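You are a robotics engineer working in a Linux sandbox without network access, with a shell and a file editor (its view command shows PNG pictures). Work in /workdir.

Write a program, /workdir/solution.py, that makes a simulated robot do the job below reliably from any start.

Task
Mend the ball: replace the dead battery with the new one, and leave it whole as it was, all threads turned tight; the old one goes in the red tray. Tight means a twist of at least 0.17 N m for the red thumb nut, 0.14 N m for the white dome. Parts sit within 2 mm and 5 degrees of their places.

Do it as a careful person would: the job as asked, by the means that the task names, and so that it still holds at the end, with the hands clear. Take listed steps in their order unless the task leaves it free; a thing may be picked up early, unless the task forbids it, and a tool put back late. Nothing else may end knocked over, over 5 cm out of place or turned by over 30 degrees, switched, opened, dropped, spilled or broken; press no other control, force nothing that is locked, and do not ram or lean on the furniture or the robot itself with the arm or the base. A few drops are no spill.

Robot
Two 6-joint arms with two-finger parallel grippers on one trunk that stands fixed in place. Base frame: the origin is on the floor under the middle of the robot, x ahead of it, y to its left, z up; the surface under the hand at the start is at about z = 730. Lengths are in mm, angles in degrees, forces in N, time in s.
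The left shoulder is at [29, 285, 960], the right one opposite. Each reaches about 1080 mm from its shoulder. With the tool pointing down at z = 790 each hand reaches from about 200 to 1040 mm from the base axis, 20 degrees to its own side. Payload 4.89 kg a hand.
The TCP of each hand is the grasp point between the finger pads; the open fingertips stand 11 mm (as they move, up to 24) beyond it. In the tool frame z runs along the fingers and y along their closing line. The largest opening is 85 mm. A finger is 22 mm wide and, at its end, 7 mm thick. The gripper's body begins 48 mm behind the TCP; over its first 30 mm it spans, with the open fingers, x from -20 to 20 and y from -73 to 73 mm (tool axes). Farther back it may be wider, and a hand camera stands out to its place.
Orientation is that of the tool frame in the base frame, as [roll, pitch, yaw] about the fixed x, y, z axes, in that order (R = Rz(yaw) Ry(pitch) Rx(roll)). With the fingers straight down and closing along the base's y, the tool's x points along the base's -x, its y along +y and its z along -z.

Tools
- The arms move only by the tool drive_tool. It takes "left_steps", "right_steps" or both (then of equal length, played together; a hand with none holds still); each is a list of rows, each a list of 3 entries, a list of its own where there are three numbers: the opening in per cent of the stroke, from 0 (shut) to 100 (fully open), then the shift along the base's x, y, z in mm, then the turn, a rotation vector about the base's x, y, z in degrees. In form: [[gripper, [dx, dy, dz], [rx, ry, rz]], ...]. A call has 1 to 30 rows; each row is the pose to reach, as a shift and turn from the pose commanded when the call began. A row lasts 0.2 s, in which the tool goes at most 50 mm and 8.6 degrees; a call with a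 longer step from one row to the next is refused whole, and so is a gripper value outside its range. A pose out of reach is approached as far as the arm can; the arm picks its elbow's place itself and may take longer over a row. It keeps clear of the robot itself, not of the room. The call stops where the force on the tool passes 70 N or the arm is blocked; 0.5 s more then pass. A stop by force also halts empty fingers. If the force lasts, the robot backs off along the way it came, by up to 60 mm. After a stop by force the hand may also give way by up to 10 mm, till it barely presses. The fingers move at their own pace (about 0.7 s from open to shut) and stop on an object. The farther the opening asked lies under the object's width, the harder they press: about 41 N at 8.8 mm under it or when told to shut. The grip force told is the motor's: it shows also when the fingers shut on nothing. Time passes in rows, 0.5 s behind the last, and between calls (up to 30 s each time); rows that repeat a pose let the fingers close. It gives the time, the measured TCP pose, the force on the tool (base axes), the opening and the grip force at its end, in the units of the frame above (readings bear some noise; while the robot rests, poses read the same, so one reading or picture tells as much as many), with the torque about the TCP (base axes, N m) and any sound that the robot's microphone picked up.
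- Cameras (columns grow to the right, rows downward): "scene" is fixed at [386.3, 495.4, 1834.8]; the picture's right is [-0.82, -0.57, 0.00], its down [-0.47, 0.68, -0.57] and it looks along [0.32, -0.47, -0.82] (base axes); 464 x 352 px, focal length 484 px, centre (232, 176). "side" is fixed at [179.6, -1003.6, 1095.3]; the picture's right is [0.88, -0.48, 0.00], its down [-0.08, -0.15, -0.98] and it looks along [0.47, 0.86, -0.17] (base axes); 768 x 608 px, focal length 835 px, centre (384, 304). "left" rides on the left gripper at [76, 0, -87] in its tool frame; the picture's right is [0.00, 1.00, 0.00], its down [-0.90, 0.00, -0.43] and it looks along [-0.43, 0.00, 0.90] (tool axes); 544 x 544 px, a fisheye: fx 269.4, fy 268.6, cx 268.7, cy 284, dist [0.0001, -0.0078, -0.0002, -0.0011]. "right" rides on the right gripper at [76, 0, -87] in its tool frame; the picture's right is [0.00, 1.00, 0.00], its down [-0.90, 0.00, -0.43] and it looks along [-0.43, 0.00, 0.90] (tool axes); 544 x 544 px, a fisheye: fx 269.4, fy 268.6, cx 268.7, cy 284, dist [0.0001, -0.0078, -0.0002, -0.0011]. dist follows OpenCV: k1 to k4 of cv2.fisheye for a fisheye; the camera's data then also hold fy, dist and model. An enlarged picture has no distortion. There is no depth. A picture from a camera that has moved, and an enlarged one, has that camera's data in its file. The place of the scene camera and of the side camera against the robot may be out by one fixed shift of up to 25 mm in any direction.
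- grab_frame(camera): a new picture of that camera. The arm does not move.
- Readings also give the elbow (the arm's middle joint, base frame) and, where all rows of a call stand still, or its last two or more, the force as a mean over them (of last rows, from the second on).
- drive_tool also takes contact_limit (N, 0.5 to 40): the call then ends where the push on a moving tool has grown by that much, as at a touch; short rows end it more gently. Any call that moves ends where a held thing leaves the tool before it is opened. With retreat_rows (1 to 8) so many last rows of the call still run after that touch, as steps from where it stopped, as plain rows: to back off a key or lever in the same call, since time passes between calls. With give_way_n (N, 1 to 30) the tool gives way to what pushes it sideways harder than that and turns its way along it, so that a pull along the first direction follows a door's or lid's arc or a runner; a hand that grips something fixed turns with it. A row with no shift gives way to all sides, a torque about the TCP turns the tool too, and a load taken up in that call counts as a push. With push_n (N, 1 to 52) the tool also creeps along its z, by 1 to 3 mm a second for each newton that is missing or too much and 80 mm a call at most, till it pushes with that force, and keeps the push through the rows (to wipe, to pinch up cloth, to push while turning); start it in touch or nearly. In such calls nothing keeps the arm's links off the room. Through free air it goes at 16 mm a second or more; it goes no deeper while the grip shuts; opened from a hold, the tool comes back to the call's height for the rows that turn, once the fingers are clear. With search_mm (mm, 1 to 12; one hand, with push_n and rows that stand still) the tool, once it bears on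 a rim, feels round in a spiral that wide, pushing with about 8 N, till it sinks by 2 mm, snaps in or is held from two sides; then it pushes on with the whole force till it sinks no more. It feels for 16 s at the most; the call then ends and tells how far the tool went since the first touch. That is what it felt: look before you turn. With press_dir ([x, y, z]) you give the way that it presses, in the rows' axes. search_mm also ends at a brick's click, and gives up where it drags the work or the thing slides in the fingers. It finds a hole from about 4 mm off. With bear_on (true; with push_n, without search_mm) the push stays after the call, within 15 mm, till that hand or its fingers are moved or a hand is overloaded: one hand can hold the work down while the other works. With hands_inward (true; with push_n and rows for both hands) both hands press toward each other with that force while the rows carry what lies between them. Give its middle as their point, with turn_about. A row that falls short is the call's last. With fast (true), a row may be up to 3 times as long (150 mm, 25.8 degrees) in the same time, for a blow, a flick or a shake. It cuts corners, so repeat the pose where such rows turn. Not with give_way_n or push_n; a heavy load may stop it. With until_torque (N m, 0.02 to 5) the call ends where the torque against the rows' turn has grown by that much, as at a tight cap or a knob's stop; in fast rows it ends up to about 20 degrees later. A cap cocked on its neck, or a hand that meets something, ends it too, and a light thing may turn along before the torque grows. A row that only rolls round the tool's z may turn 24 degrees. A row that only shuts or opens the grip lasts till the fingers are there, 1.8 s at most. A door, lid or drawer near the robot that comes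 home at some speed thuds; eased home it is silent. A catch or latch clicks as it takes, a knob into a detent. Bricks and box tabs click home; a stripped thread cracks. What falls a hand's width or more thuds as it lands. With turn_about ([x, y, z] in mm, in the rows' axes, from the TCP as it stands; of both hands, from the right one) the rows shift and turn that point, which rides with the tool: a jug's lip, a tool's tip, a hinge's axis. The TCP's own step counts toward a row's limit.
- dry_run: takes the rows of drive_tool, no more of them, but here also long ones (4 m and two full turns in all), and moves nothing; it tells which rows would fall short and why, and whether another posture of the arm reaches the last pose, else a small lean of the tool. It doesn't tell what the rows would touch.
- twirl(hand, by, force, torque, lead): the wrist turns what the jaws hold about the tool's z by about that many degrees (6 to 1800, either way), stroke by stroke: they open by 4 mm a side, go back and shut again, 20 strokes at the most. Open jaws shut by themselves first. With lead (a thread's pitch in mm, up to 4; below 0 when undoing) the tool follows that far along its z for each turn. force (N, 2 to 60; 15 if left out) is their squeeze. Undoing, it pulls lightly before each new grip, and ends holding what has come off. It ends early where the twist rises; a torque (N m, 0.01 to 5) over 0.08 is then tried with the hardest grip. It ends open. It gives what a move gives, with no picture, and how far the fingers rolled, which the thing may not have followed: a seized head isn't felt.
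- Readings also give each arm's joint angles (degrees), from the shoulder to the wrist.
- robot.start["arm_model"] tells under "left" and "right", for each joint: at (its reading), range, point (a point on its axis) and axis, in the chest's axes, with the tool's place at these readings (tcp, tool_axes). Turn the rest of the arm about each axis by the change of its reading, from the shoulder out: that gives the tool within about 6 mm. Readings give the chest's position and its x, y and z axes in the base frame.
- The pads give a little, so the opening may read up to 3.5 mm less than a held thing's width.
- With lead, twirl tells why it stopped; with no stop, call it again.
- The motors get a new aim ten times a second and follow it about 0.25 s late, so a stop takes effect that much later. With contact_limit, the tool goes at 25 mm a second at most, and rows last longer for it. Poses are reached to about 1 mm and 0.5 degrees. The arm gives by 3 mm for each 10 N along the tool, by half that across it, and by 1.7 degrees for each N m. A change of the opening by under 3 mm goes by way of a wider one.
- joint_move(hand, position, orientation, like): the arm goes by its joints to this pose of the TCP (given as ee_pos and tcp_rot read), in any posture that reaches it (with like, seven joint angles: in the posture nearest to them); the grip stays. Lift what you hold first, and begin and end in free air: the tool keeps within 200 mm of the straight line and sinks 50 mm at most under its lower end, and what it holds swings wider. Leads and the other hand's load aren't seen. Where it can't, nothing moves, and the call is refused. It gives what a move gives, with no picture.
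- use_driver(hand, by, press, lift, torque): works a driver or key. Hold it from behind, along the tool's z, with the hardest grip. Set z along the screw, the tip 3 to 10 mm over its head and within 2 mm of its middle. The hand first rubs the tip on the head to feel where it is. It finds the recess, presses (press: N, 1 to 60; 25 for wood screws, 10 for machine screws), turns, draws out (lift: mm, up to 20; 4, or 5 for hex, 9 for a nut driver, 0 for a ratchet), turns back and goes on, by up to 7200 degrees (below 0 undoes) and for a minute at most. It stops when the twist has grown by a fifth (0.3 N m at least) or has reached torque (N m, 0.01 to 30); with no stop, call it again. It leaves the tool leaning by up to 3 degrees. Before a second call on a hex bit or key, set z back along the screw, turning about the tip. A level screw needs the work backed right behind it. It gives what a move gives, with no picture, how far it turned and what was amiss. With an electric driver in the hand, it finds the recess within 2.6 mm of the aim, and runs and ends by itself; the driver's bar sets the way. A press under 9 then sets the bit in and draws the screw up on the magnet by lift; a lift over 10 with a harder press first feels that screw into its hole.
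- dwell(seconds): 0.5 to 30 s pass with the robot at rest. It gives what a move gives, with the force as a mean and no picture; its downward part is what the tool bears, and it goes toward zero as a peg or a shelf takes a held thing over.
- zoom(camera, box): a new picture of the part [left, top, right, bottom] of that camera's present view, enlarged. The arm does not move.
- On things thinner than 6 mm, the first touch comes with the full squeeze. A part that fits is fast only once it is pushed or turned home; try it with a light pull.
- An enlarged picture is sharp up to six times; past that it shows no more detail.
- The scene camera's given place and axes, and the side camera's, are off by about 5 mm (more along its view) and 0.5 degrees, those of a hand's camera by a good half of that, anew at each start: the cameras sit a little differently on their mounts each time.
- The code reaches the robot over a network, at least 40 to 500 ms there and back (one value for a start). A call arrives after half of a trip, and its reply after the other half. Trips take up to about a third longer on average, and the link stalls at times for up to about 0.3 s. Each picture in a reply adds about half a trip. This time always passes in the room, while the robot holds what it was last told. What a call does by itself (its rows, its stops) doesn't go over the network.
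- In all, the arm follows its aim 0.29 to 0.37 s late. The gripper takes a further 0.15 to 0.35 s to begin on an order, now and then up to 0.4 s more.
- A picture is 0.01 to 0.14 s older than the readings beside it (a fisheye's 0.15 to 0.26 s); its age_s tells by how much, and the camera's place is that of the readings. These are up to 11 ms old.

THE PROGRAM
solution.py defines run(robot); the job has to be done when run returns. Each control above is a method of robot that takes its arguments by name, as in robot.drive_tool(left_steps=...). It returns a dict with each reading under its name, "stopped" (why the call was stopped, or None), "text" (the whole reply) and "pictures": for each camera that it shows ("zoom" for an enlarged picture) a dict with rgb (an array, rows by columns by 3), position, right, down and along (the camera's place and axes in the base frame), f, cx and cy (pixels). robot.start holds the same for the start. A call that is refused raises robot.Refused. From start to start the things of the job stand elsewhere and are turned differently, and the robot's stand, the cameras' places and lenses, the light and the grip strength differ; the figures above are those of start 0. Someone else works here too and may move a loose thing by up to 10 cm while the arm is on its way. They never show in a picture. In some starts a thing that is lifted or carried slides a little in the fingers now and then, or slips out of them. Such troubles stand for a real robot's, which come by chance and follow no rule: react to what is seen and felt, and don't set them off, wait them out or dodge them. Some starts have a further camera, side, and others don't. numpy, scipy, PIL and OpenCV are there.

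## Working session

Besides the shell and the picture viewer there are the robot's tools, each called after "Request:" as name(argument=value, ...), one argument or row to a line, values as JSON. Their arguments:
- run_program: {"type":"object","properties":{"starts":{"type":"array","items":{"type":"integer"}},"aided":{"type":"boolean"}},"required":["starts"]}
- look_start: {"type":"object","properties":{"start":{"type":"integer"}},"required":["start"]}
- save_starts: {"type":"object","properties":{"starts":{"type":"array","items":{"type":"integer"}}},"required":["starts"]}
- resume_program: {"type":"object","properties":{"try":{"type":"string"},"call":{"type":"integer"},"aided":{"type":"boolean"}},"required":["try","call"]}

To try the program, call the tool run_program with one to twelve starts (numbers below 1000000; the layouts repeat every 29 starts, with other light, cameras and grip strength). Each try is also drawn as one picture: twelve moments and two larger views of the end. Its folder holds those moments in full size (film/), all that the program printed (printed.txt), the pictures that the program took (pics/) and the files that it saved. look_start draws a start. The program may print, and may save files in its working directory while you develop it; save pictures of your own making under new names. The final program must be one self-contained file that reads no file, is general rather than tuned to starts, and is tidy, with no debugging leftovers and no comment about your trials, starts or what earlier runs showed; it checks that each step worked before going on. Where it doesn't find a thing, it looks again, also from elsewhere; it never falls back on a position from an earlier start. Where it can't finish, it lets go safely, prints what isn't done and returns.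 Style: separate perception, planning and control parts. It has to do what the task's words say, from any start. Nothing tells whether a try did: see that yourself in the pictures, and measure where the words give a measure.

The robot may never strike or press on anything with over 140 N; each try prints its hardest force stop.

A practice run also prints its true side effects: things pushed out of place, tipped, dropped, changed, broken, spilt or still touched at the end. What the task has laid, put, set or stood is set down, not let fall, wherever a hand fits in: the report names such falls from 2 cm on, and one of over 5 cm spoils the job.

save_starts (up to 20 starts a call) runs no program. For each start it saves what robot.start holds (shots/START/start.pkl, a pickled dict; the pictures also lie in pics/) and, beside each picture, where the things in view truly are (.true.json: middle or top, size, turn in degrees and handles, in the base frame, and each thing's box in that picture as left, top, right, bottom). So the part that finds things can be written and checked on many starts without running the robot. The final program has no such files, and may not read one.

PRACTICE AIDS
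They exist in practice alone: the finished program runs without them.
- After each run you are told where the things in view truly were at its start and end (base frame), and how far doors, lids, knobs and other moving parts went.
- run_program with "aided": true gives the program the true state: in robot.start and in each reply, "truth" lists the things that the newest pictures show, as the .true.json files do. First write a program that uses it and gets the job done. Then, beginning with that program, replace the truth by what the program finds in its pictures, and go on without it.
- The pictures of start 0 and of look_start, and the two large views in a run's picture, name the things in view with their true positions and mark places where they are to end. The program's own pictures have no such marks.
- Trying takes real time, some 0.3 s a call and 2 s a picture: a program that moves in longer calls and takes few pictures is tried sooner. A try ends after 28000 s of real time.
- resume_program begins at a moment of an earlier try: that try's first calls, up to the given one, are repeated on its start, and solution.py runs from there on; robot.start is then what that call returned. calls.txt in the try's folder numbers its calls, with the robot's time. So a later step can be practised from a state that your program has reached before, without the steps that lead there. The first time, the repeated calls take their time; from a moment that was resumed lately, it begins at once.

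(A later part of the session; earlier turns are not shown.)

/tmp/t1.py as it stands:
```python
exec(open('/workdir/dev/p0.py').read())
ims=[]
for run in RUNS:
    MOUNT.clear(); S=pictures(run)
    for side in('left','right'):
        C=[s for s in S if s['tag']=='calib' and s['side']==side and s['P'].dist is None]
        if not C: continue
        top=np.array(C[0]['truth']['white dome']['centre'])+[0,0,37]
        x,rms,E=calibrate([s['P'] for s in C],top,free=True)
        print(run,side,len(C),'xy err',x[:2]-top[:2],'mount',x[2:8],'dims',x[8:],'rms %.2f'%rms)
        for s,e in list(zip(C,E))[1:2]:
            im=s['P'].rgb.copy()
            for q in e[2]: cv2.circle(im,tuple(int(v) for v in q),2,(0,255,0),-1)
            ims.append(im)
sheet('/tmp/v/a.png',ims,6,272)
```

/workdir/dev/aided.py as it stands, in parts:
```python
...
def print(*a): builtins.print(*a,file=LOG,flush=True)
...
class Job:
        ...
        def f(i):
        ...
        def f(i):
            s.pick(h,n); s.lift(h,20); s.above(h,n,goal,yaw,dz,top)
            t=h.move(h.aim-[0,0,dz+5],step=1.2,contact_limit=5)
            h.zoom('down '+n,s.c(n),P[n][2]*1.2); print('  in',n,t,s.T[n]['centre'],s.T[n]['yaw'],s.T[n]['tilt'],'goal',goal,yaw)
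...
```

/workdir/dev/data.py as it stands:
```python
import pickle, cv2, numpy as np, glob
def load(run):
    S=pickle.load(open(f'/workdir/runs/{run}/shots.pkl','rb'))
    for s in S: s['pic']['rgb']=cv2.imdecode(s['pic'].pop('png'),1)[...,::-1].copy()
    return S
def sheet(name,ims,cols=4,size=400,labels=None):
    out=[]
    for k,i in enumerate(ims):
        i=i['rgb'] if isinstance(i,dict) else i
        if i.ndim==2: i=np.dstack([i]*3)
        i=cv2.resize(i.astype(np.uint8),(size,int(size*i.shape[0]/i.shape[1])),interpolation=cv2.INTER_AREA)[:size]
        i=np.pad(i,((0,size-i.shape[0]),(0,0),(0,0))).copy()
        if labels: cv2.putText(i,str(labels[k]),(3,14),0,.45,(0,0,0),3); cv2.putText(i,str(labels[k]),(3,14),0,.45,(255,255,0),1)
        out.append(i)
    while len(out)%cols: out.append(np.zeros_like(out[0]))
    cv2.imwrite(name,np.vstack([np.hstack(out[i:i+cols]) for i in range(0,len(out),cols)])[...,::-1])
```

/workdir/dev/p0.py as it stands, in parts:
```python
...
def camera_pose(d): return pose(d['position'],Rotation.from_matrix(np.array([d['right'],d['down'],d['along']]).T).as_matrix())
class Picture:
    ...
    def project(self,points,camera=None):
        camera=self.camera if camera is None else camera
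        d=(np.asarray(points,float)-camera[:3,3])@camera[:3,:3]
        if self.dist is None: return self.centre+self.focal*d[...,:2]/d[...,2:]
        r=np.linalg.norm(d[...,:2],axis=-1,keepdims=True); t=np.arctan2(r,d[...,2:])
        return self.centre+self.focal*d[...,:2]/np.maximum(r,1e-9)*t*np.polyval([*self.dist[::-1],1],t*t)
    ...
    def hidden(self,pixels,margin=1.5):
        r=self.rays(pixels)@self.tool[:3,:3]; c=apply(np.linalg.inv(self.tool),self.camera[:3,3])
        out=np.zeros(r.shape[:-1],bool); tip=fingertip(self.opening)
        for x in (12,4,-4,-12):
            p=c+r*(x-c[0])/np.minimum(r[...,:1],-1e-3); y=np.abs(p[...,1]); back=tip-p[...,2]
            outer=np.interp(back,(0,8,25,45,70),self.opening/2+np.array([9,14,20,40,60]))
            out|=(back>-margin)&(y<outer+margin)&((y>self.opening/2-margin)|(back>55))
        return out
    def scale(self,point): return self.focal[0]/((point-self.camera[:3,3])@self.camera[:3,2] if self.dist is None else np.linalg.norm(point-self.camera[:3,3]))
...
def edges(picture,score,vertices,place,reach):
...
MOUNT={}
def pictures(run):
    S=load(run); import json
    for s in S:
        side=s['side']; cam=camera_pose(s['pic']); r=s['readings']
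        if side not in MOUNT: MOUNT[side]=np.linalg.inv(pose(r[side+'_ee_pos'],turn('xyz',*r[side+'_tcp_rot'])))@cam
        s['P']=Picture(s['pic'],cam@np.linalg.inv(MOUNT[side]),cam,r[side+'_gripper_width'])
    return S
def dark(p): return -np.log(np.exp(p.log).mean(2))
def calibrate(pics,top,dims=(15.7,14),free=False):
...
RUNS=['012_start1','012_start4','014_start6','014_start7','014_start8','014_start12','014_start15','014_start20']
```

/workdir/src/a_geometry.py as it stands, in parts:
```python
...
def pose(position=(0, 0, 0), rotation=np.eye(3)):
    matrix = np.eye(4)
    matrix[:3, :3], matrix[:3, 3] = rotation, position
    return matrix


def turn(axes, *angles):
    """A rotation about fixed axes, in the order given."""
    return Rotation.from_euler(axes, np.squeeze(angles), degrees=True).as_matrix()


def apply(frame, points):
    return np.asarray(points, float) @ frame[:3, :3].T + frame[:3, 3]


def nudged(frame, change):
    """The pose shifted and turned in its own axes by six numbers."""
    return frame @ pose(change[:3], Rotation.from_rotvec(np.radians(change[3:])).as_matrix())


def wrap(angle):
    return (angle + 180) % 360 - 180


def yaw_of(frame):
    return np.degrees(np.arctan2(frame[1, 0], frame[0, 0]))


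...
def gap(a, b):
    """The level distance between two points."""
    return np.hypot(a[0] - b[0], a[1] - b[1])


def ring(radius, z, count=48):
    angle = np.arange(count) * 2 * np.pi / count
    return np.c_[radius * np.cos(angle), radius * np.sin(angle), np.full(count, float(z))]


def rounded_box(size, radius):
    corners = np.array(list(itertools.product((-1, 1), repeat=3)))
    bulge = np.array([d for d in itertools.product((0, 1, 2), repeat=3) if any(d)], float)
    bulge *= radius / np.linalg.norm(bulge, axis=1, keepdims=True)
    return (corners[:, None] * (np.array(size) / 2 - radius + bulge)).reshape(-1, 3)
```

View /tmp/v/a.png

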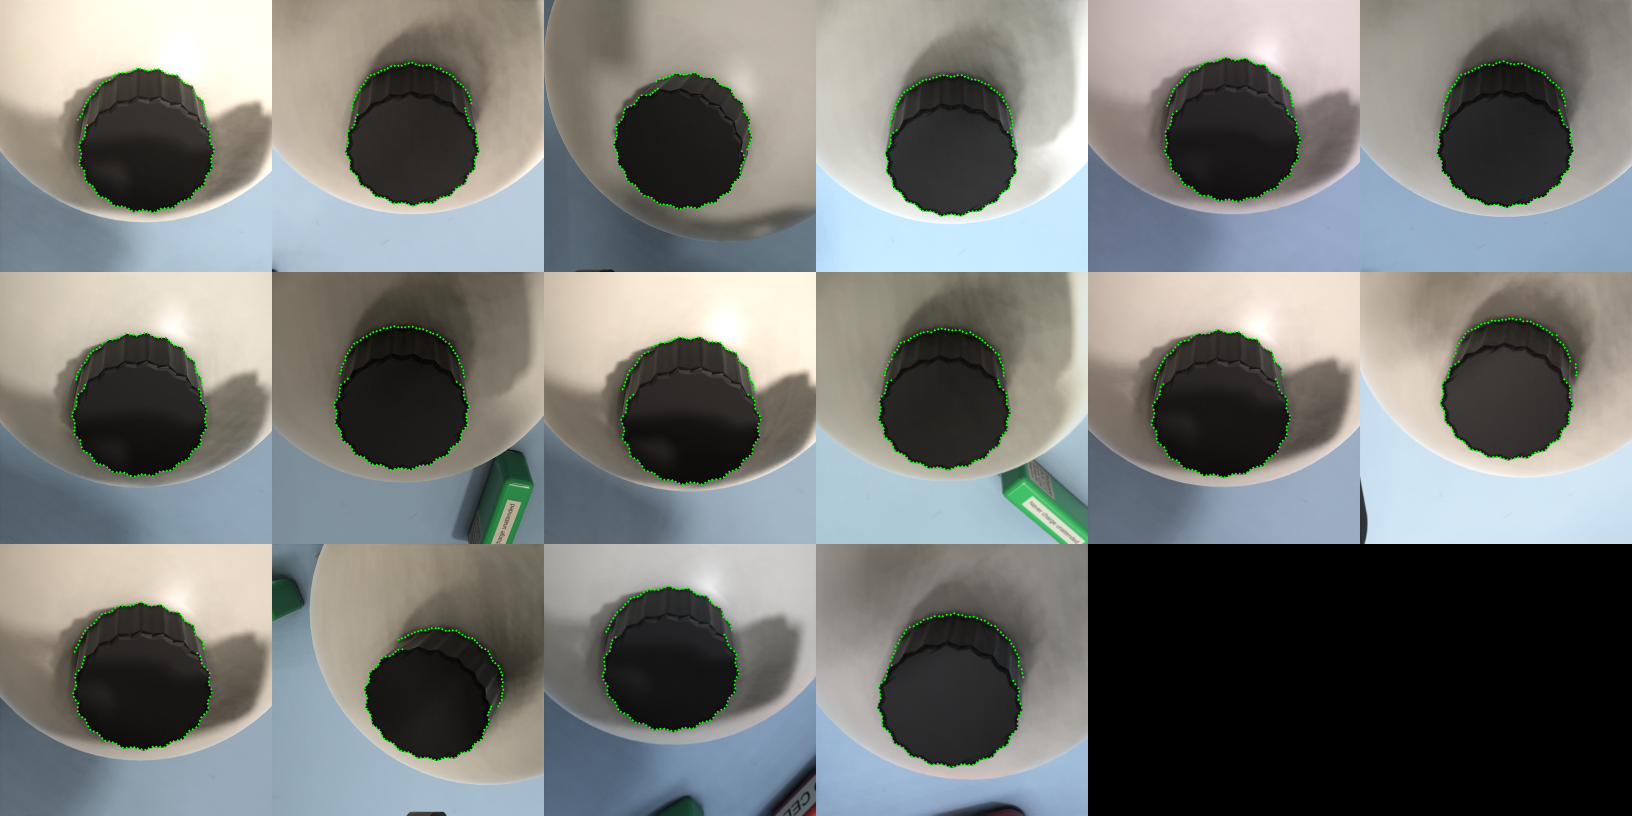

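```bash
cd /workdir; cat > /tmp/t2.py <<'E'
exec(open('/workdir/dev/p0.py').read())
for run in RUNS[:5]:
    MOUNT.clear(); S=pictures(run)
    for side in('left','right'):
        C=[s for s in S if s['tag']=='calib' and s['side']==side and s['P'].dist is None]
        top=np.array(C[0]['truth']['white dome']['centre'])+[0,0,37]
        x,rms,E=calibrate([s['P'] for s in C],top,(15.5,15.8))
        print(run,side,top,'xy err',x[:2]-top[:2],'mount',x[2:8])
        for s,e in zip(C,E):
            p=s['P']; r=s['readings']
            o=least_squares(lambda y:((p.project(e[0]+y)-e[2])*e[1]).sum(1),top,loss='cauchy',f_scale=.3)
            print('    tool',p.tool[:3,3]-top,'h %.0f'%wrap(yaw_of(p.tool)-180),'read-tool',np.array(r[side+'_ee_pos'])-p.tool[:3,3],'fit',o.x-top,'F',r[side+'_ft_force'])
E
python3 /tmp/t2.py
```

```text
012_start1 left [771.  40. 873.] xy err [1.12 0.8 ] mount [-1.12 -0.6   1.43  0.16 -0.13 -0.06]
    tool [-1.26  0.02 75.87] h -19 read-tool [-0.04 -0.82 -0.07] fit [ 1.22  0.77 -0.1 ] F [0.3, 0.3, -0.6]
    tool [ 1.89  0.14 35.75] h 101 read-tool [-1.79 -0.04  0.15] fit [ 0.95  0.98 -0.44] F [-0.1, 0.1, -0.8]
    tool [ 1.82  2.36 36.99] h -139 read-tool [-1.12 -1.76  0.41] fit [1.49 1.22 0.82] F [0.4, 0.1, -0.3]
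    tool [-0.01  0.11 32.61] h -19 read-tool [-0.39 -0.51 -0.01] fit [ 1.47  0.63 -0.47] F [-0.1, -0.6, 0.1]
012_start1 right [771.  40. 873.] xy err [ 0.16 -0.22] mount [-0.22  0.17 -1.7   0.14 -0.08 -0.02]
    tool [-1.32 -0.55 77.39] h 24 read-tool [ 0.12 -0.15  0.11] fit [ 0.25 -0.15 -0.17] F [0.1, 0.2, 0.0]
    tool [ 0.01 -0.81 36.33] h 144 read-tool [-0.11  0.41  0.47] fit [ 0.56 -0.4   0.74] F [0.5, -0.3, 0.4]
    tool [ 0.39  0.31 37.23] h -96 read-tool [-0.59  0.09  0.27] fit [ 0.19 -0.43 -0.19] F [0.7, 0.0, 0.6]
    tool [-0.4   1.08 31.4 ] h 24 read-tool [ 0.3  -0.08  0.3 ] fit [ 0.29 -0.13 -0.46] F [-0.6, 0.2, 0.6]
012_start4 left [871. -60. 873.] xy err [0.85 0.84] mount [ 2.33  2.62  1.28  0.27 -0.02 -0.03]
    tool [-47.37  26.63  76.15] h -22 read-tool [-0.13 -0.33 -0.15] fit [ 0.97  0.79 -0.19] F [0.0, 0.4, 0.3]
    tool [-34.55  20.5   37.11] h 97 read-tool [-1.55  1.2  -0.21] fit [ 0.83  0.95 -0.35] F [0.6, 0.2, 0.6]
    tool [-33.87  21.69  37.1 ] h -142 read-tool [-1.93 -1.39 -0.3 ] fit [1.07 1.4  0.92] F [0.0, -0.6, 0.6]
    tool [-35.42  21.97  31.92] h -23 read-tool [-0.18 -0.47 -0.22] fit [ 1.28  0.56 -0.43] F [0.0, 0.6, 0.2]
012_start4 right [871. -60. 873.] xy err [ 0.19 -0.06] mount [ 0.95 -2.53 -2.69  0.2  -0.47 -0.25]
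    tool [ 0.57  0.43 76.94] h 15 read-tool [ 0.43 -0.53 -0.24] fit [ 0.36  0.11 -0.35] F [-1.0, 0.0, -0.6]
    tool [-0.17  0.01 36.63] h 135 read-tool [0.27 0.99 0.17] fit [ 0.48 -0.43  0.74] F [-0.2, 0.0, -0.4]
    tool [ 0.83  0.49 37.07] h -105 read-tool [-0.73  0.21  0.13] fit [ 0.15 -0.06 -0.07] F [0.3, 0.2, 0.1]
    tool [-0.18 -0.36 32.64] h 15 read-tool [ 0.38 -0.04  0.16] fit [ 0.4  -0.15 -0.3 ] F [-0.2, 0.8, 0.2]
014_start6 left [821.  40. 873.] xy err [-0.44  1.17] mount [-0.48  1.37  1.52  0.27  0.01 -0.04]
    tool [-2.17 -0.82 77.68] h -17 read-tool [ 0.47  0.52 -0.28] fit [-0.4   1.16  0.09] F [0.5, 0.4, -0.9]
    tool [ 0.31  1.98 36.31] h 102 read-tool [-0.71 -1.88  0.19] fit [-0.47  1.25 -0.44] F [0.6, -0.1, 0.7]
    tool [-1.32  2.79 36.7 ] h -138 read-tool [ 2.02 -1.59 -0.2 ] fit [-0.14  1.59  1.01] F [-0.6, 1.0, -0.4]
    tool [ 0.33 -0.96 32.76] h -18 read-tool [ 0.17  0.06 -0.16] fit [-0.2   1.23 -0.36] F [-0.5, -0.4, 0.0]
014_start6 right [821.  40. 873.] xy err [0.37 0.05] mount [-0.89 -0.    2.08  0.06 -0.13 -0.05]
    tool [-1.13  0.42 75.61] h 22 read-tool [-0.17  0.18  0.09] fit [ 0.68  0.2  -0.67] F [1.1, 0.6, -0.6]
    tool [ 0.78  0.36 37.6 ] h 143 read-tool [-0.58 -0.16 -0.3 ] fit [ 0.72 -0.31  0.93] F [-0.2, -0.3, -0.8]
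    tool [ 0.67 -0.22 37.83] h -98 read-tool [-0.17 -0.38 -0.23] fit [ 0.35 -0.02 -0.28] F [-0.9, 0.6, 0.2]
    tool [ 0.26  0.14 32.75] h 23 read-tool [-0.36  0.26 -0.55] fit [ 0.52 -0.01 -0.16] F [-0.4, -0.5, 0.2]
014_start7 left [821. -60. 873.] xy err [1.06 0.5 ] mount [ 0.31  0.81  1.59 -0.03 -0.04 -0.02]
    tool [-9.89  4.76 78.52] h -23 read-tool [ 0.09 -0.76 -0.22] fit [ 1.19  0.47 -0.23] F [-0.9, 0.1, 0.0]
    tool [ 1.39 -0.74 36.5 ] h 96 read-tool [-1.79  0.44  0.3 ] fit [ 1.03  0.73 -0.49] F [1.3, 0.3, 0.0]
    tool [ 2.73  1.47 36.96] h -144 read-tool [-1.73 -1.47 -0.26] fit [1.5  0.9  1.06] F [0.6, 0.1, 0.2]
    tool [-0.45  1.01 32.62] h -24 read-tool [ 0.05 -0.51 -0.02] fit [ 1.31  0.44 -0.37] F [0.0, -0.6, 0.7]
014_start7 right [821. -60. 873.] xy err [ 0.24 -0.43] mount [ 1.8   1.37  0.95 -0.18  0.04 -0.01]
    tool [-1.65  0.66 78.62] h 16 read-tool [ 0.35 -0.06  0.28] fit [ 0.62 -0.33 -0.95] F [0.5, -1.0, -0.4]
    tool [ 0.24 -0.76 36.53] h 136 read-tool [-0.14  0.56  0.17] fit [ 0.71 -0.85  0.97] F [0.3, 0.3, 0.6]
    tool [ 1.67 -0.51 36.71] h -104 read-tool [-0.67  0.31 -0.11] fit [ 0.11 -0.59 -0.17] F [-0.8, 0.3, -0.5]
    tool [ 0.65  0.9  31.49] h 16 read-tool [-0.15 -0.2   0.01] fit [ 0.58 -0.24 -0.55] F [0.0, -0.4, 0.7]
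014_start8 left [771. -10. 873.] xy err [-0.66  0.68] mount [-0.41 -1.54  4.95  0.04 -0.42 -0.2 ]
    tool [ 1.52  0.33 79.84] h -22 read-tool [-0.22  0.07  0.16] fit [-0.67  0.79  0.12] F [-0.3, 0.0, 0.3]
    tool [ 0.25  1.27 35.71] h 98 read-tool [ 0.25 -1.57  0.19] fit [-0.68  0.79 -0.39] F [0.8, 0.0, 0.4]
    tool [-1.64  0.31 36.54] h -142 read-tool [ 1.94 -0.41 -0.14] fit [-0.36  1.    0.81] F [0.1, 0.7, -0.5]
    tool [-0.58 -1.36 31.97] h -22 read-tool [-0.12  0.26  0.03] fit [-0.47  0.6  -0.25] F [-0.7, -0.4, 0.1]
014_start8 right [771. -10. 873.] xy err [0.12 0.14] mount [ 2.68  1.28 -3.97  0.12 -0.   -0.05]
    tool [ 0.46  0.72 75.18] h 20 read-tool [-0.16 -0.32 -0.08] fit [ 0.44  0.28 -0.68] F [-0.3, -0.8, -0.1]
    tool [-0.09  0.01 37.59] h 140 read-tool [-0.31 -0.21 -0.09] fit [ 0.58 -0.17  0.81] F [0.0, -0.1, -0.4]
    tool [-0.84 -0.46 38.18] h -99 read-tool [-0.06 -0.04  0.02] fit [ 0.01 -0.1  -0.23] F [-0.4, 0.8, -0.3]
    tool [ 0.44 -0.24 31.84] h 21 read-tool [-0.14 -0.26 -0.14] fit [ 0.28  0.3  -0.42] F [-0.7, 0.2, -0.2]
```

```bash
cd /workdir; cat > /tmp/t3.py <<'E'
exec(open('/workdir/dev/p0.py').read())
for run in RUNS:
    MOUNT.clear(); S=pictures(run)
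    for side in('left','right'):
        C=[s for s in S if s['side']==side]
        T=[pose(s['readings'][side+'_ee_pos'],turn('xyz',*s['readings'][side+'_tcp_rot'])) for s in C]
        K=[camera_pose(s['pic']) for s in C]
        M0=np.linalg.inv(T[0])@K[0]
        def res(x):
            out=[]
            for t,k in zip(T,K):
                p=nudged(t@M0,x[:6]); out.append(np.r_[k[:3,3]-p[:3,3]-[x[6],x[7],0],np.degrees(Rotation.from_matrix(k[:3,:3]@p[:3,:3].T).as_rotvec())-[x[8],x[9],0]])
            return np.array(out)
        o=least_squares(lambda x:res(x).ravel(),np.zeros(10),loss='soft_l1',f_scale=.2); r=res(o.x)
        print(run,side,len(C),'const',o.x[6:],'sd',r.std(0),'max',np.abs(r).max(0),'M',nudged(M0,o.x[:6])[:3,3])
        if run=='014_start15' and side=='left':
            for s,q,t in list(zip(C,r,T))[:45]: print('   ',s['tag'][:22].ljust(22),t[:3,3],'%4.0f'%wrap(yaw_of(t)-180),q)
E
python3 /tmp/t3.py
```

```text
012_start1 left 67 const [ 1.07  0.83 -0.02  0.03] sd [0.17 0.17 0.2  0.03 0.03 0.03] max [0.46 0.43 0.46 0.08 0.07 0.1 ] M [ 76.32   0.01 -87.57]
012_start1 right 14 const [ 0.13 -0.11 -0.02  0.02] sd [0.12 0.1  0.21 0.03 0.02 0.04] max [0.26 0.21 0.34 0.05 0.04 0.08] M [ 76.4   -0.08 -86.61]
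012_start4 left 13 const [ 1.23  0.16 -0.01  0.02] sd [0.12 0.18 0.09 0.03 0.02 0.04] max [0.24 0.5  0.2  0.06 0.04 0.1 ] M [ 76.23   0.05 -87.6 ]
012_start4 right 74 const [ 0.1  -0.24 -0.04  0.04] sd [0.15 0.17 0.19 0.03 0.03 0.03] max [0.39 0.42 0.46 0.07 0.08 0.07] M [ 76.35  -0.01 -86.56]
014_start6 left 49 const [-0.72  1.13 -0.02 -0.05] sd [0.14 0.13 0.15 0.03 0.02 0.02] max [0.28 0.29 0.35 0.08 0.05 0.06] M [ 76.31  -0.01 -87.62]
014_start6 right 15 const [ 0.15  0.18 -0.02 -0.06] sd [0.16 0.11 0.23 0.02 0.03 0.03] max [0.3  0.24 0.41 0.05 0.04 0.05] M [ 76.42  -0.   -86.58]
014_start7 left 7 const [ 1.2   0.62 -0.02  0.04] sd [0.06 0.13 0.22 0.02 0.02 0.02] max [0.11 0.23 0.37 0.05 0.04 0.03] M [ 76.35   0.13 -87.64]
014_start7 right 80 const [ 0.15 -0.18 -0.04  0.03] sd [0.16 0.17 0.22 0.03 0.04 0.03] max [0.69 0.63 1.06 0.08 0.11 0.07] M [ 76.32  -0.05 -86.54]
014_start8 left 7 const [-0.68  0.62 -0.01 -0.03] sd [0.18 0.1  0.14 0.01 0.01 0.03] max [0.33 0.18 0.29 0.03 0.01 0.05] M [ 76.49   0.03 -87.41]
014_start8 right 98 const [0.13 0.17 0.   0.01] sd [0.18 0.16 0.17 0.03 0.03 0.03] max [0.62 0.42 0.7  0.07 0.11 0.07] M [ 76.33  -0.03 -86.53]
014_start12 left 38 const [ 0.11  0.94 -0.04  0.06] sd [0.15 0.19 0.16 0.03 0.03 0.04] max [0.39 0.42 0.43 0.07 0.06 0.07] M [ 76.31  -0.01 -87.31]
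014_start12 right 7 const [ 0.22  0.04 -0.03  0.05] sd [0.09 0.08 0.17 0.02 0.02 0.04] max [0.17 0.15 0.22 0.05 0.02 0.06] M [ 76.29   0.12 -86.61]
014_start15 left 88 const [-0.84 -0.53 -0.05 -0.03] sd [0.16 0.15 0.16 0.03 0.03 0.03] max [0.39 0.49 0.5  0.07 0.07 0.06] M [ 76.32  -0.03 -87.36]
    survey                 [ 599.1  199.7 1049.7]    0 [-0.14 -0.05  0.04 -0.01 -0.02 -0.02]
    calib                  [870.8  88.6 946.9]  -13 [-0.07  0.39  0.01  0.03  0.02 -0.01]
    calib                  [870.8  88.6 946.9]  -13 [-0.07  0.49  0.01  0.03  0.01 -0.  ]
    calib                  [871.2  90.1 911.4]  107 [ 0.08  0.01 -0.22 -0.04 -0.   -0.02]
    calib                  [871.2  90.1 911.4]  107 [-0.02 -0.09 -0.22 -0.04 -0.   -0.03]
    calib                  [871.4  89.5 909.8] -133 [ 0.22 -0.04 -0.26 -0.02  0.03 -0.01]
    calib                  [870.5  91.  905.8]  -14 [ 0.2  -0.2   0.27 -0.    0.03 -0.03]
    far white dome         [870.5  91.  905.8]  -14 [ 0.2  -0.2   0.27 -0.    0.03 -0.04]
    hover white dome       [870.4  90.5 949.7]    0 [ 0.01  0.23 -0.09  0.   -0.01 -0.04]
    hover white dome       [870.4  90.5 949.7]    0 [ 0.01  0.23 -0.09  0.01  0.   -0.05]
    around white dome      [870.5  90.1 883.5]    0 [ 0.01  0.15 -0.23  0.01 -0.06  0.04]
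    gripped white dome     [870.6  90.  883.7]    0 [ 0.06  0.05 -0.09  0.04  0.03  0.04]
    off white dome         [872.6  90.8 892.7]  141 [-0.29 -0.13 -0.06  0.01 -0.02  0.03]
    carried white dome     [730.7   0.4 827.4]  141 [ 0.21  0.07 -0.16 -0.    0.    0.03]
    parked white dome      [729.4  -2.3 880. ]  141 [ 0.1   0.1   0.24 -0.03  0.01  0.02]
    open                   [898.8  90.7 901.1]    0 [-0.14  0.16  0.21  0.   -0.01 -0.03]
    open                   [898.8  90.7 901.1]    0 [-0.14  0.16  0.21  0.   -0.02 -0.03]
    far red thumb nut      [898.8  90.7 901.1]    0 [-0.14  0.16  0.21 -0.   -0.02 -0.03]
    hover red thumb nut    [869.4  89.4 926.8]    0 [-0.04 -0.04 -0.09  0.01 -0.05 -0.03]
    hover red thumb nut    [869.4  89.4 926.8]    0 [-0.04  0.06 -0.09  0.01 -0.04 -0.03]
    around red thumb nut   [870.4  89.2 862.6]    0 [-0.04  0.06  0.01  0.02 -0.05 -0.02]
    gripped red thumb nut  [870.4  89.3 862.7]    0 [-0.04  0.11  0.01 -0.05 -0.06 -0.03]
    off red thumb nut      [870.7  89.  874.6]  139 [-0.15  0.16  0.29 -0.01 -0.02  0.03]
    carried red thumb nut  [771.5 111.9 769.8]  139 [-0.15 -0.14 -0.11 -0.01 -0.03  0.03]
    parked red thumb nut   [769.6 109.7 820.7]  139 [-0.05 -0.04 -0.11  0.01 -0.    0.02]
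    far electronics deck   [769.6 109.7 820.7]  139 [-0.05 -0.04 -0.11  0.01 -0.    0.02]
    hover electronics deck [869.6  90.7 914.2]    1 [-0.07 -0.42 -0.21  0.04 -0.04  0.04]
    hover electronics deck [869.6  90.7 914.2]    1 [-0.07 -0.32 -0.21  0.04 -0.05  0.05]
    around electronics dec [871.8  88.9 849.7]    1 [-0.17 -0.22 -0.01  0.02 -0.07  0.06]
    gripped electronics de [871.8  89.  849.9]    1 [-0.18  0.06 -0.11 -0.07 -0.07 -0.04]
    carried electronics de [778.5 221.3 773.3]    1 [-0.17 -0.09  0.39  0.04 -0.03 -0.04]
    parked electronics dec [780.8 220.4 825.6]    1 [ 0.38  0.31  0.02 -0.01  0.05 -0.06]
    bare                   [898.3  91.1 900.9]   -0 [-0.09 -0.01 -0.11 -0.04  0.02 -0.01]
    far dead battery       [898.3  91.1 900.9]   -0 [-0.09 -0.01 -0.01 -0.04  0.02 -0.01]
    hover dead battery     [843.8  89.8 895.9]  -89 [-0.09  0.04 -0.21  0.01 -0.05  0.03]
    hover dead battery     [843.8  89.8 895.9]  -89 [-0.09  0.04 -0.11  0.01 -0.05  0.03]
    around dead battery    [843.8  89.  831.7]  -89 [-0.24 -0.26 -0.01  0.01  0.06  0.04]
    gripped dead battery   [843.8  89.  831.6]  -89 [-0.39 -0.16 -0.01  0.01 -0.04  0.04]
    carried dead battery   [ 732.9 -141.6  783.9]  -89 [-0.24 -0.06 -0.11  0.02  0.04  0.05]
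    parked dead battery    [ 731.3 -139.8  835.3]  -89 [-0.14 -0.06  0.29  0.01  0.05  0.04]
    empty                  [895.3  89.5 901.6]    0 [ 0.06 -0.1   0.07 -0.01 -0.   -0.02]
    far new battery        [895.3  89.5 901.6]    0 [ 0.06 -0.1   0.07 -0.01 -0.   -0.02]
    hover new battery      [947.6 208.8 839. ]   63 [ 0.03  0.07  0.23  0.01 -0.    0.04]
    hover new battery      [947.6 208.8 839. ]   63 [ 0.13 -0.03  0.23  0.02 -0.    0.04]
    around new battery     [948.8 210.3 772.4]   63 [ 0.03 -0.03  0.03  0.02  0.01  0.03]
014_start15 right 15 const [-0.18  0.2  -0.06 -0.05] sd [0.12 0.14 0.19 0.03 0.02 0.02] max [0.27 0.31 0.27 0.07 0.06 0.04] M [ 76.41  -0.01 -86.53]
014_start20 left 82 const [-1.03 -0.06  0.03 -0.01] sd [0.18 0.16 0.16 0.03 0.03 0.03] max [0.49 0.37 0.49 0.07 0.08 0.06] M [ 76.31   0.01 -87.31]
014_start20 right 7 const [-0.21  0.22  0.04  0.01] sd [0.09 0.05 0.12 0.03 0.02 0.03] max [0.19 0.1  0.21 0.04 0.05 0.05] M [ 76.4    0.09 -86.55]
```

```bash
cd /workdir; python3 - <<'E'
s=open('dev/p0.py').read()
s=s.replace("s['P']=Picture(s['pic'],cam@np.linalg.inv(MOUNT[side]),cam,r[side+'_gripper_width'])","tool=pose(r[side+'_ee_pos'],turn('xyz',*r[side+'_tcp_rot'])); s['P']=Picture(s['pic'],tool,tool@MOUNT[side],r[side+'_gripper_width'])")
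s=s.replace("def dark(p): return -np.log(np.exp(p.log).mean(2))","def dark(p): return -np.log(np.exp(p.log).mean(2)+40)*2")
s+='''
def calibrated(run):
    MOUNT.clear(); S=pictures(run)
    for side in('left','right'):
        C=[s for s in S if s['tag']=='calib' and s['side']==side and s['P'].dist is None]
        if not C: continue
        top=np.array(C[0]['truth']['white dome']['centre'])+[0,0,37]
        x,rms,E=calibrate([s['P'] for s in C],top,(15.6,15.8))
        for s in S:
            if s['side']==side: s['P'].camera=nudged(s['P'].tool@MOUNT[side],x[2:8])
    return S
def tpose(t): return pose(t['centre'],turn('z',t['yaw']))
'''
open('dev/p0.py','w').write(s)
E
python3 /tmp/t1.py
cat > /tmp/t4.py <<'E'
exec(open('/workdir/dev/p0.py').read())
M={'red thumb nut':np.r_[ring(12,6),ring(12,-4)],'new battery':rounded_box((63,16,28),2),'dead battery':rounded_box((63,16,28),2),'electronics deck':np.clip(ring(43,-6),[-99,-38,-99],[99,38,99]),'red tray':rounded_box((120,85,28),5)}
img=np.full((900,900,3),255,np.uint8); col={'red thumb nut':(255,0,0),'new battery':(0,160,0),'dead battery':(150,0,200),'electronics deck':(0,0,255),'red tray':(255,120,160),'table':(0,200,200),'all':(190,190,190)}
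pts={k:[] for k in col}
rng=np.random.default_rng(0)
for run in RUNS:
    S=calibrated(run); T={}
    for s in S:
        p=s['P']; ch=np.dstack([p.log[...,0]-p.log[...,1],p.log[...,2]-p.log[...,1]])
        if p.dist is not None:
            B=np.array(S[0]['truth']['white dome']['centre']); g=np.array([[B[0]+x,B[1]+y,730] for x in range(-210,100,10) for y in range(-320,320,10)]); u=p.project(g)
            u=u[(np.linalg.norm(u-272,axis=1)<260)&~p.hidden(u,5)].astype(int); c=ch[u[:,1],u[:,0]]; T.setdefault(s['side'],[]).append(np.median(c,0)); s['tab']=c
    print(run,{k:(np.median(v,0),np.std(v,0)) for k,v in T.items()})
    for s in S:
        p=s['P']; ch=np.dstack([p.log[...,0]-p.log[...,1],p.log[...,2]-p.log[...,1]])-np.median(T[s['side']],0)+[-.18,.14]
        if p.dist is not None:
            c=s['tab']-np.median(T[s['side']],0)+[-.18,.14]; pts['table'].append(c[rng.integers(len(c),size=40)]); pts['all'].append(ch[rng.integers(100,444,300),rng.integers(100,444,300)]); continue
        for n,V in M.items():
            if s['tag'].endswith(n):
                t=s['truth'][n]
                if t['tilt']>5: continue
                m=np.zeros((544,544),np.uint8); h=cv2.convexHull(p.project(apply(tpose(t),V)).astype(np.int32)); cv2.fillConvexPoly(m,h,1)
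                k=int(p.scale(np.array(t['centre']))*1.2)*2+1; a=cv2.erode(m,np.ones((k,k))); b=cv2.erode(a,np.ones((k,k))); v,u=np.nonzero(a-b); ok=~p.hidden(np.c_[u,v]); c=ch[v[ok],u[ok]]
                if len(c): pts[n].append(c[rng.integers(len(c),size=100)])
for n in ['all','table','red thumb nut','new battery','dead battery','electronics deck']:
    c=np.concatenate(pts[n]); print(n,np.percentile(c,[2,10,50,90,98],axis=0).T)
    u=np.clip(450+c*[280,-280],0,899).astype(int); img[u[:,1],u[:,0]]=col[n]
for k in np.arange(-1.5,1.6,.5): cv2.line(img,(int(450+k*280),0),(int(450+k*280),899),(220,220,150)); cv2.line(img,(0,int(450+k*280)),(899,int(450+k*280)),(220,220,150))
cv2.imwrite('/tmp/v/a.png',img[...,::-1])
E
python3 /tmp/t4.py
```

```text
012_start1 left 4 xy err [-0.01 -0.02] mount [-2.   -1.57 -0.17  0.11  0.02  0.03] dims [15.69 15.82] rms 0.24
012_start1 right 4 xy err [ 0.03 -0.04] mount [-0.07 -0.39 -0.79  0.02  0.01  0.02] dims [15.45 15.85] rms 0.23
012_start4 left 4 xy err [-0.06  0.44] mount [ 2.05  0.84 -0.57  0.02  0.02 -0.01] dims [15.7 15.8] rms 0.23
012_start4 right 4 xy err [0.21 0.33] mount [ 0.81 -2.67 -0.75  0.15 -0.15 -0.08] dims [15.38 15.33] rms 0.21
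014_start6 left 4 xy err [0.02 0.15] mount [-0.91  1.25 -0.33  0.08 -0.31 -0.11] dims [15.76 16.06] rms 0.24
014_start6 right 4 xy err [-0.07 -0.06] mount [-1.28 -0.06 -0.78  0.18 -0.07 -0.  ] dims [15.75 16.33] rms 0.23
014_start7 left 4 xy err [-0.02  0.09] mount [-0.64  0.14  0.97  0.05  0.18  0.01] dims [15.58 15.6 ] rms 0.23
014_start7 right 4 xy err [-0.04 -0.12] mount [ 2.21  2.02 -0.67  0.16  0.06 -0.  ] dims [15.67 16.08] rms 0.22
014_start8 left 4 xy err [0.03 0.12] mount [-1.6  -1.2   4.36 -0.14 -0.14 -0.06] dims [15.68 15.73] rms 0.24
014_start8 right 4 xy err [-0.06 -0.11] mount [ 2.33  1.54 -3.41  0.17  0.13  0.03] dims [15.46 15.84] rms 0.22
014_start12 left 4 xy err [0.03 0.12] mount [ 0.33  0.56  4.5  -0.17  0.2   0.11] dims [15.63 15.56] rms 0.23
014_start12 right 4 xy err [-0.24 -0.26] mount [-1.25  3.49  0.99 -0.11 -0.07 -0.01] dims [15.34 15.71] rms 0.22
014_start15 left 4 xy err [0.02 0.13] mount [-1.24  0.39  3.8  -0.08  0.08  0.06] dims [15.71 15.84] rms 0.23
014_start15 right 4 xy err [-0.37 -0.33] mount [-3.56 -1.98  1.3   0.27  0.08  0.11] dims [15.57 15.39] rms 0.23
014_start20 left 4 xy err [0.13 0.08] mount [ 2.5   3.85  3.88 -0.23  0.05 -0.  ] dims [15.39 15.51] rms 0.23
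014_start20 right 4 xy err [0.53 0.18] mount [ 0.42 -2.31  6.71  0.16 -0.11 -0.03] dims [16.12 16.06] rms 0.23
012_start1 {'left': (array([-0.1 ,  0.07], dtype=float32), array([0., 0.], dtype=float32)), 'right': (array([-0.09,  0.08], dtype=float32), array([0.01, 0.  ], dtype=float32))}
012_start4 {'left': (array([-0.12,  0.07], dtype=float32), array([0., 0.], dtype=float32)), 'right': (array([-0.16,  0.11], dtype=float32), array([0.01, 0.02], dtype=float32))}
014_start6 {'left': (array([-0.1 ,  0.17], dtype=float32), array([0., 0.], dtype=float32)), 'right': (array([-0.15,  0.14], dtype=float32), array([0.01, 0.  ], dtype=float32))}
014_start7 {'left': (array([-0.13,  0.09], dtype=float32), array([0.01, 0.  ], dtype=float32)), 'right': (array([-0.12,  0.07], dtype=float32), array([0.01, 0.01], dtype=float32))}
014_start8 {'left': (array([-0.09,  0.07], dtype=float32), array([0.01, 0.  ], dtype=float32)), 'right': (array([-0.13,  0.06], dtype=float32), array([0.06, 0.07], dtype=float32))}
014_start12 {'left': (array([-0.09,  0.08], dtype=float32), array([0.  , 0.01], dtype=float32)), 'right': (array([-0.1 ,  0.08], dtype=float32), array([0.  , 0.01], dtype=float32))}
014_start15 {'left': (array([-0.1 ,  0.08], dtype=float32), array([0.01, 0.  ], dtype=float32)), 'right': (array([-0.12,  0.08], dtype=float32), array([0., 0.], dtype=float32))}
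014_start20 {'left': (array([-0.17,  0.15], dtype=float32), array([0., 0.], dtype=float32)), 'right': (array([-0.15,  0.15], dtype=float32), array([0., 0.], dtype=float32))}
all [[-0.47 -0.2  -0.09  0.02  0.84]
 [-0.34 -0.07  0.05  0.16  0.44]]
table [[-0.49 -0.2  -0.18  0.07  1.1 ]
 [-0.31 -0.03  0.14  0.16  0.45]]
red thumb nut [[ 0.47  0.64  0.91  1.25  1.33]
 [-0.12 -0.09 -0.03  0.14  0.23]]
new battery [[-1.22 -1.14 -0.85 -0.44 -0.19]
 [-0.58 -0.55 -0.46 -0.11  0.01]]
dead battery [[-0.04  0.04  0.35  0.59  1.44]
 [ 0.01  0.23  0.64  0.85  0.96]]
electronics deck [[-0.62 -0.59 -0.53 -0.13  0.07]
 [-0.17  0.12  0.49  0.51  0.53]]
```

View /tmp/v/a.png

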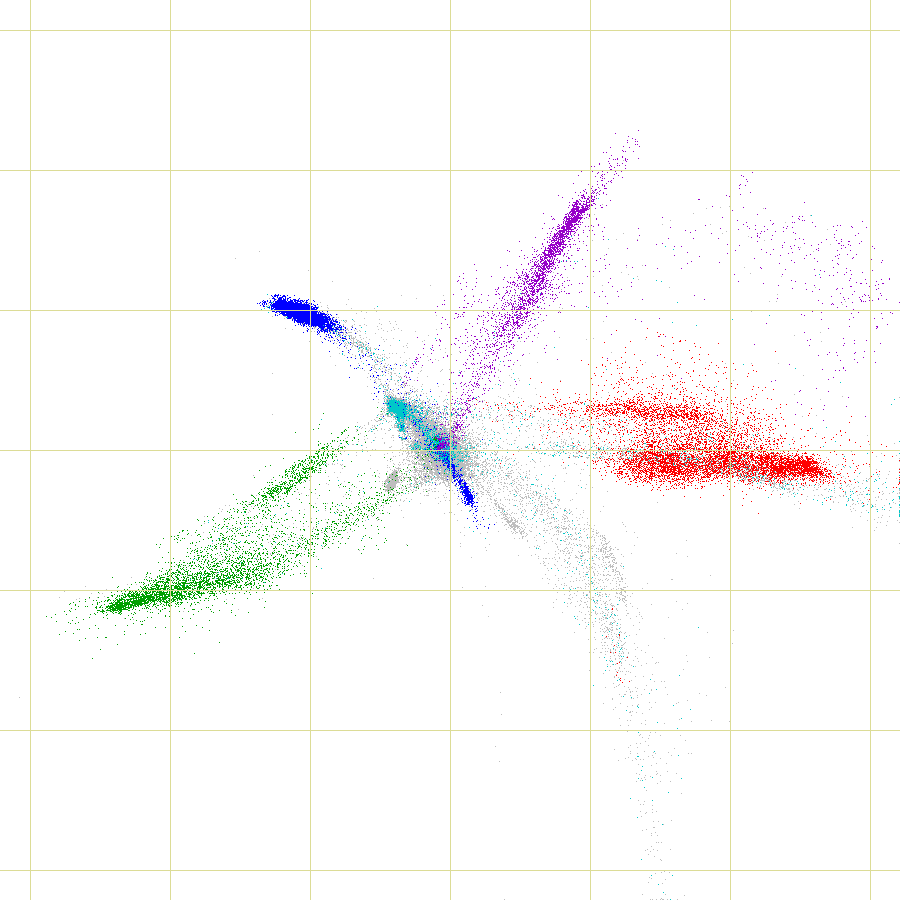

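```bash
cd /workdir; cat >> dev/p0.py <<'E'
def ramp(v,lo,hi): return np.clip((v-lo)/(hi-lo),0,1)
def ab(p): return p.log[...,0]-p.log[...,1]-p.cast[0],p.log[...,2]-p.log[...,1]-p.cast[1]
def red(p): a,b=ab(p); return ramp(a-1.8*abs(b),.05,.5)
def green(p): a,b=ab(p); return ramp(np.minimum(-a-1.1*b,-1.5*a),.1,.55)
def purple(p): a,b=ab(p); return ramp(np.minimum(a+.9*b,1.5*b),.1,.55)
def blue(p): a,b=ab(p); return ramp(np.minimum(-a,b),.2,.44)
def white(p): a,b=ab(p); return np.clip(a-b,-.4,.2)*2.5+.6*p.log[...,0]-3*np.maximum(a-.2,0)
def setcast(S):
    T={}; B=np.array(S[0]['truth']['white dome']['centre'])
    for s in S:
        p=s['P']
        if p.dist is not None:
            ch=np.dstack([p.log[...,0]-p.log[...,1],p.log[...,2]-p.log[...,1]])
            g=np.array([[B[0]+x,B[1]+y,730] for x in range(-210,100,10) for y in range(-320,320,10)]); u=p.project(g)
            u=u[(np.linalg.norm(u-272,axis=1)<260)&~p.hidden(u,5)].astype(int); T.setdefault(s['side'],[]).append(np.median(ch[u[:,1],u[:,0]],0))
    for s in S: s['P'].cast=np.median(T[s['side']],0)-[-.18,.14]
    return S
def shell(r,zc):
    return np.concatenate([ring(r*np.cos(e),zc+r*np.sin(e),72) for e in np.radians(np.arange(0,76,5))]+[ring(r,-37,72)])
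def deckv(r,f,z0,z1):
    a=ring(r,0,24)[:,:2]; out=[]
    for p,q in zip(a,np.roll(a,-1,0)):
        if abs(p[1])<=f: out.append(p)
        if (abs(p[1])<=f)!=(abs(q[1])<=f): y=f*np.sign(p[1]+q[1]); out.append(p+(q-p)*(y-p[1])/(q[1]-p[1]))
    out=np.array(out); return np.r_[np.c_[out,np.full(len(out),z0)],np.c_[out,np.full(len(out),z1)]]
def moved(place,d,axes): return pose(place[:3,3]+axes@d[:3],Rotation.from_rotvec(axes@np.radians(d[3:6])).as_matrix()@place[:3,:3])
def fit(bodies,pics,guess,spread,axes=np.eye(3),reaches=(6,4,2,1.2)):
    x=np.zeros(6); sc=[(p,f(p),V) for p in pics for V,f in bodies]
    for reach in reaches:
        place=moved(guess,x,axes); E=[(p,*edges(p,s,V,place,reach)) for p,s,V in sc]
        def miss(x):
            m=moved(guess,x,axes); return np.concatenate([np.where(d>.15,((p.project(apply(m,P))-q)*n).sum(1),9) for p,P,n,q,d in E])
        def res(x):
            r=miss(x); s=reach/4; return np.r_[np.sign(r)*s*np.sqrt(np.log1p((r/s)**2))/.6,x/spread]
        x=least_squares(res,x,method='lm').x
    r=miss(x); return moved(guess,x,axes),np.mean(abs(r)<.6) if len(r) else 0,E,r
E
cat > /tmp/t5.py <<'E'
exec(open('/workdir/dev/p0.py').read())
from scipy.optimize import minimize
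D={}
for run in RUNS:
    for s in setcast(calibrated(run)):
        if s['P'].dist is None and s['tag'].split()[0] in('hover','around','parked'):
            n=s['tag'].split(' ',1)[1]
            if s['truth'][n]['tilt']<1 and len(D.setdefault(n,[]))<40: s['P'].rgb=None; D[n].append((s['P'],s['truth'][n]))
def dims(n,make,f,d0):
    d=np.array(d0,float); items=[]
    for p,t in D[n][::2]:
        m,q,E,r=fit([(make(d),f)],[p],tpose(t),np.array([3,3,.01,.01,.01,2]))
        if q>.5 and gap(m[:3,3],t['centre'])<3: items.append((p,f(p),m))
    for it in range(3):
        EE=[edges(p,s,make(d),m,1.5) for p,s,m in items]
        # linearise the outline in the dimensions by support function
        rows=[];rhs=[];w=[]
        for i,((p,s,m),(P,N,Q,dr)) in enumerate(zip(items,EE)):
            def sup(d,m): return (p.project(apply(m,make(d)))@N.T).max(0)
            b=sup(d,m); J=np.zeros((len(b),len(d)+3*len(items)))
            for k in range(len(d)): J[:,k]=(sup(d+.05*np.eye(len(d))[k],m)-b)/.05
            for j,k in enumerate((0,1,5)): J[:,len(d)+3*i+j]=(sup(d,moved(m,.05*np.eye(6)[k],np.eye(3)))-b)/.05
            ok=dr>.15; rows.append(J[ok]); rhs.append(((Q*N).sum(1)-b)[ok])
        A=np.concatenate(rows); y=np.concatenate(rhs); x=np.zeros(A.shape[1])
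        for _ in range(5):
            W=1/np.sqrt(1+((y-A@x)/.25)**2); x=np.linalg.solve((A*W[:,None]**2).T@A+np.eye(A.shape[1])*1.,(A*W[:,None]**2).T@y)
        d+=x[:len(d)]
        items=[(p,s,moved(m,np.r_[x[len(d)+3*i:len(d)+3*i+2],0,0,0,x[len(d)+3*i+2]],np.eye(3))) for i,(p,s,m) in enumerate(items)]
    print(n,len(items),d,'mad',np.median(abs(y-A@x)))
dims('red thumb nut',lambda d:np.r_[ring(d[0],6),ring(d[0],d[1])],red,[12.2,-4])
dims('electronics deck',lambda d:deckv(d[0],d[1],-8,d[2]),blue,[43.5,38,-6])
dims('new battery',lambda d:rounded_box(d[:3],d[3]),green,[63,16,28,2.5])
dims('dead battery',lambda d:rounded_box(d[:3],d[3]),purple,[63,16,28,2.5])
dims('white dome',lambda d:shell(*d),white,[60.5,-37])
E
python3 /tmp/t5.py
```

```text
red thumb nut 16 [12.21 -2.34] mad 0.1351807524109795
electronics deck 17 [44.33 38.28 -7.14] mad 0.08748571046165668
new battery 10 [62.81 15.92 28.63  3.57] mad 0.062172943172386946
dead battery 8 [62.2  15.85 27.58  3.57] mad 0.12085699114541164
white dome 14 [ 60.09 -36.91] mad 0.08551548673013762
```

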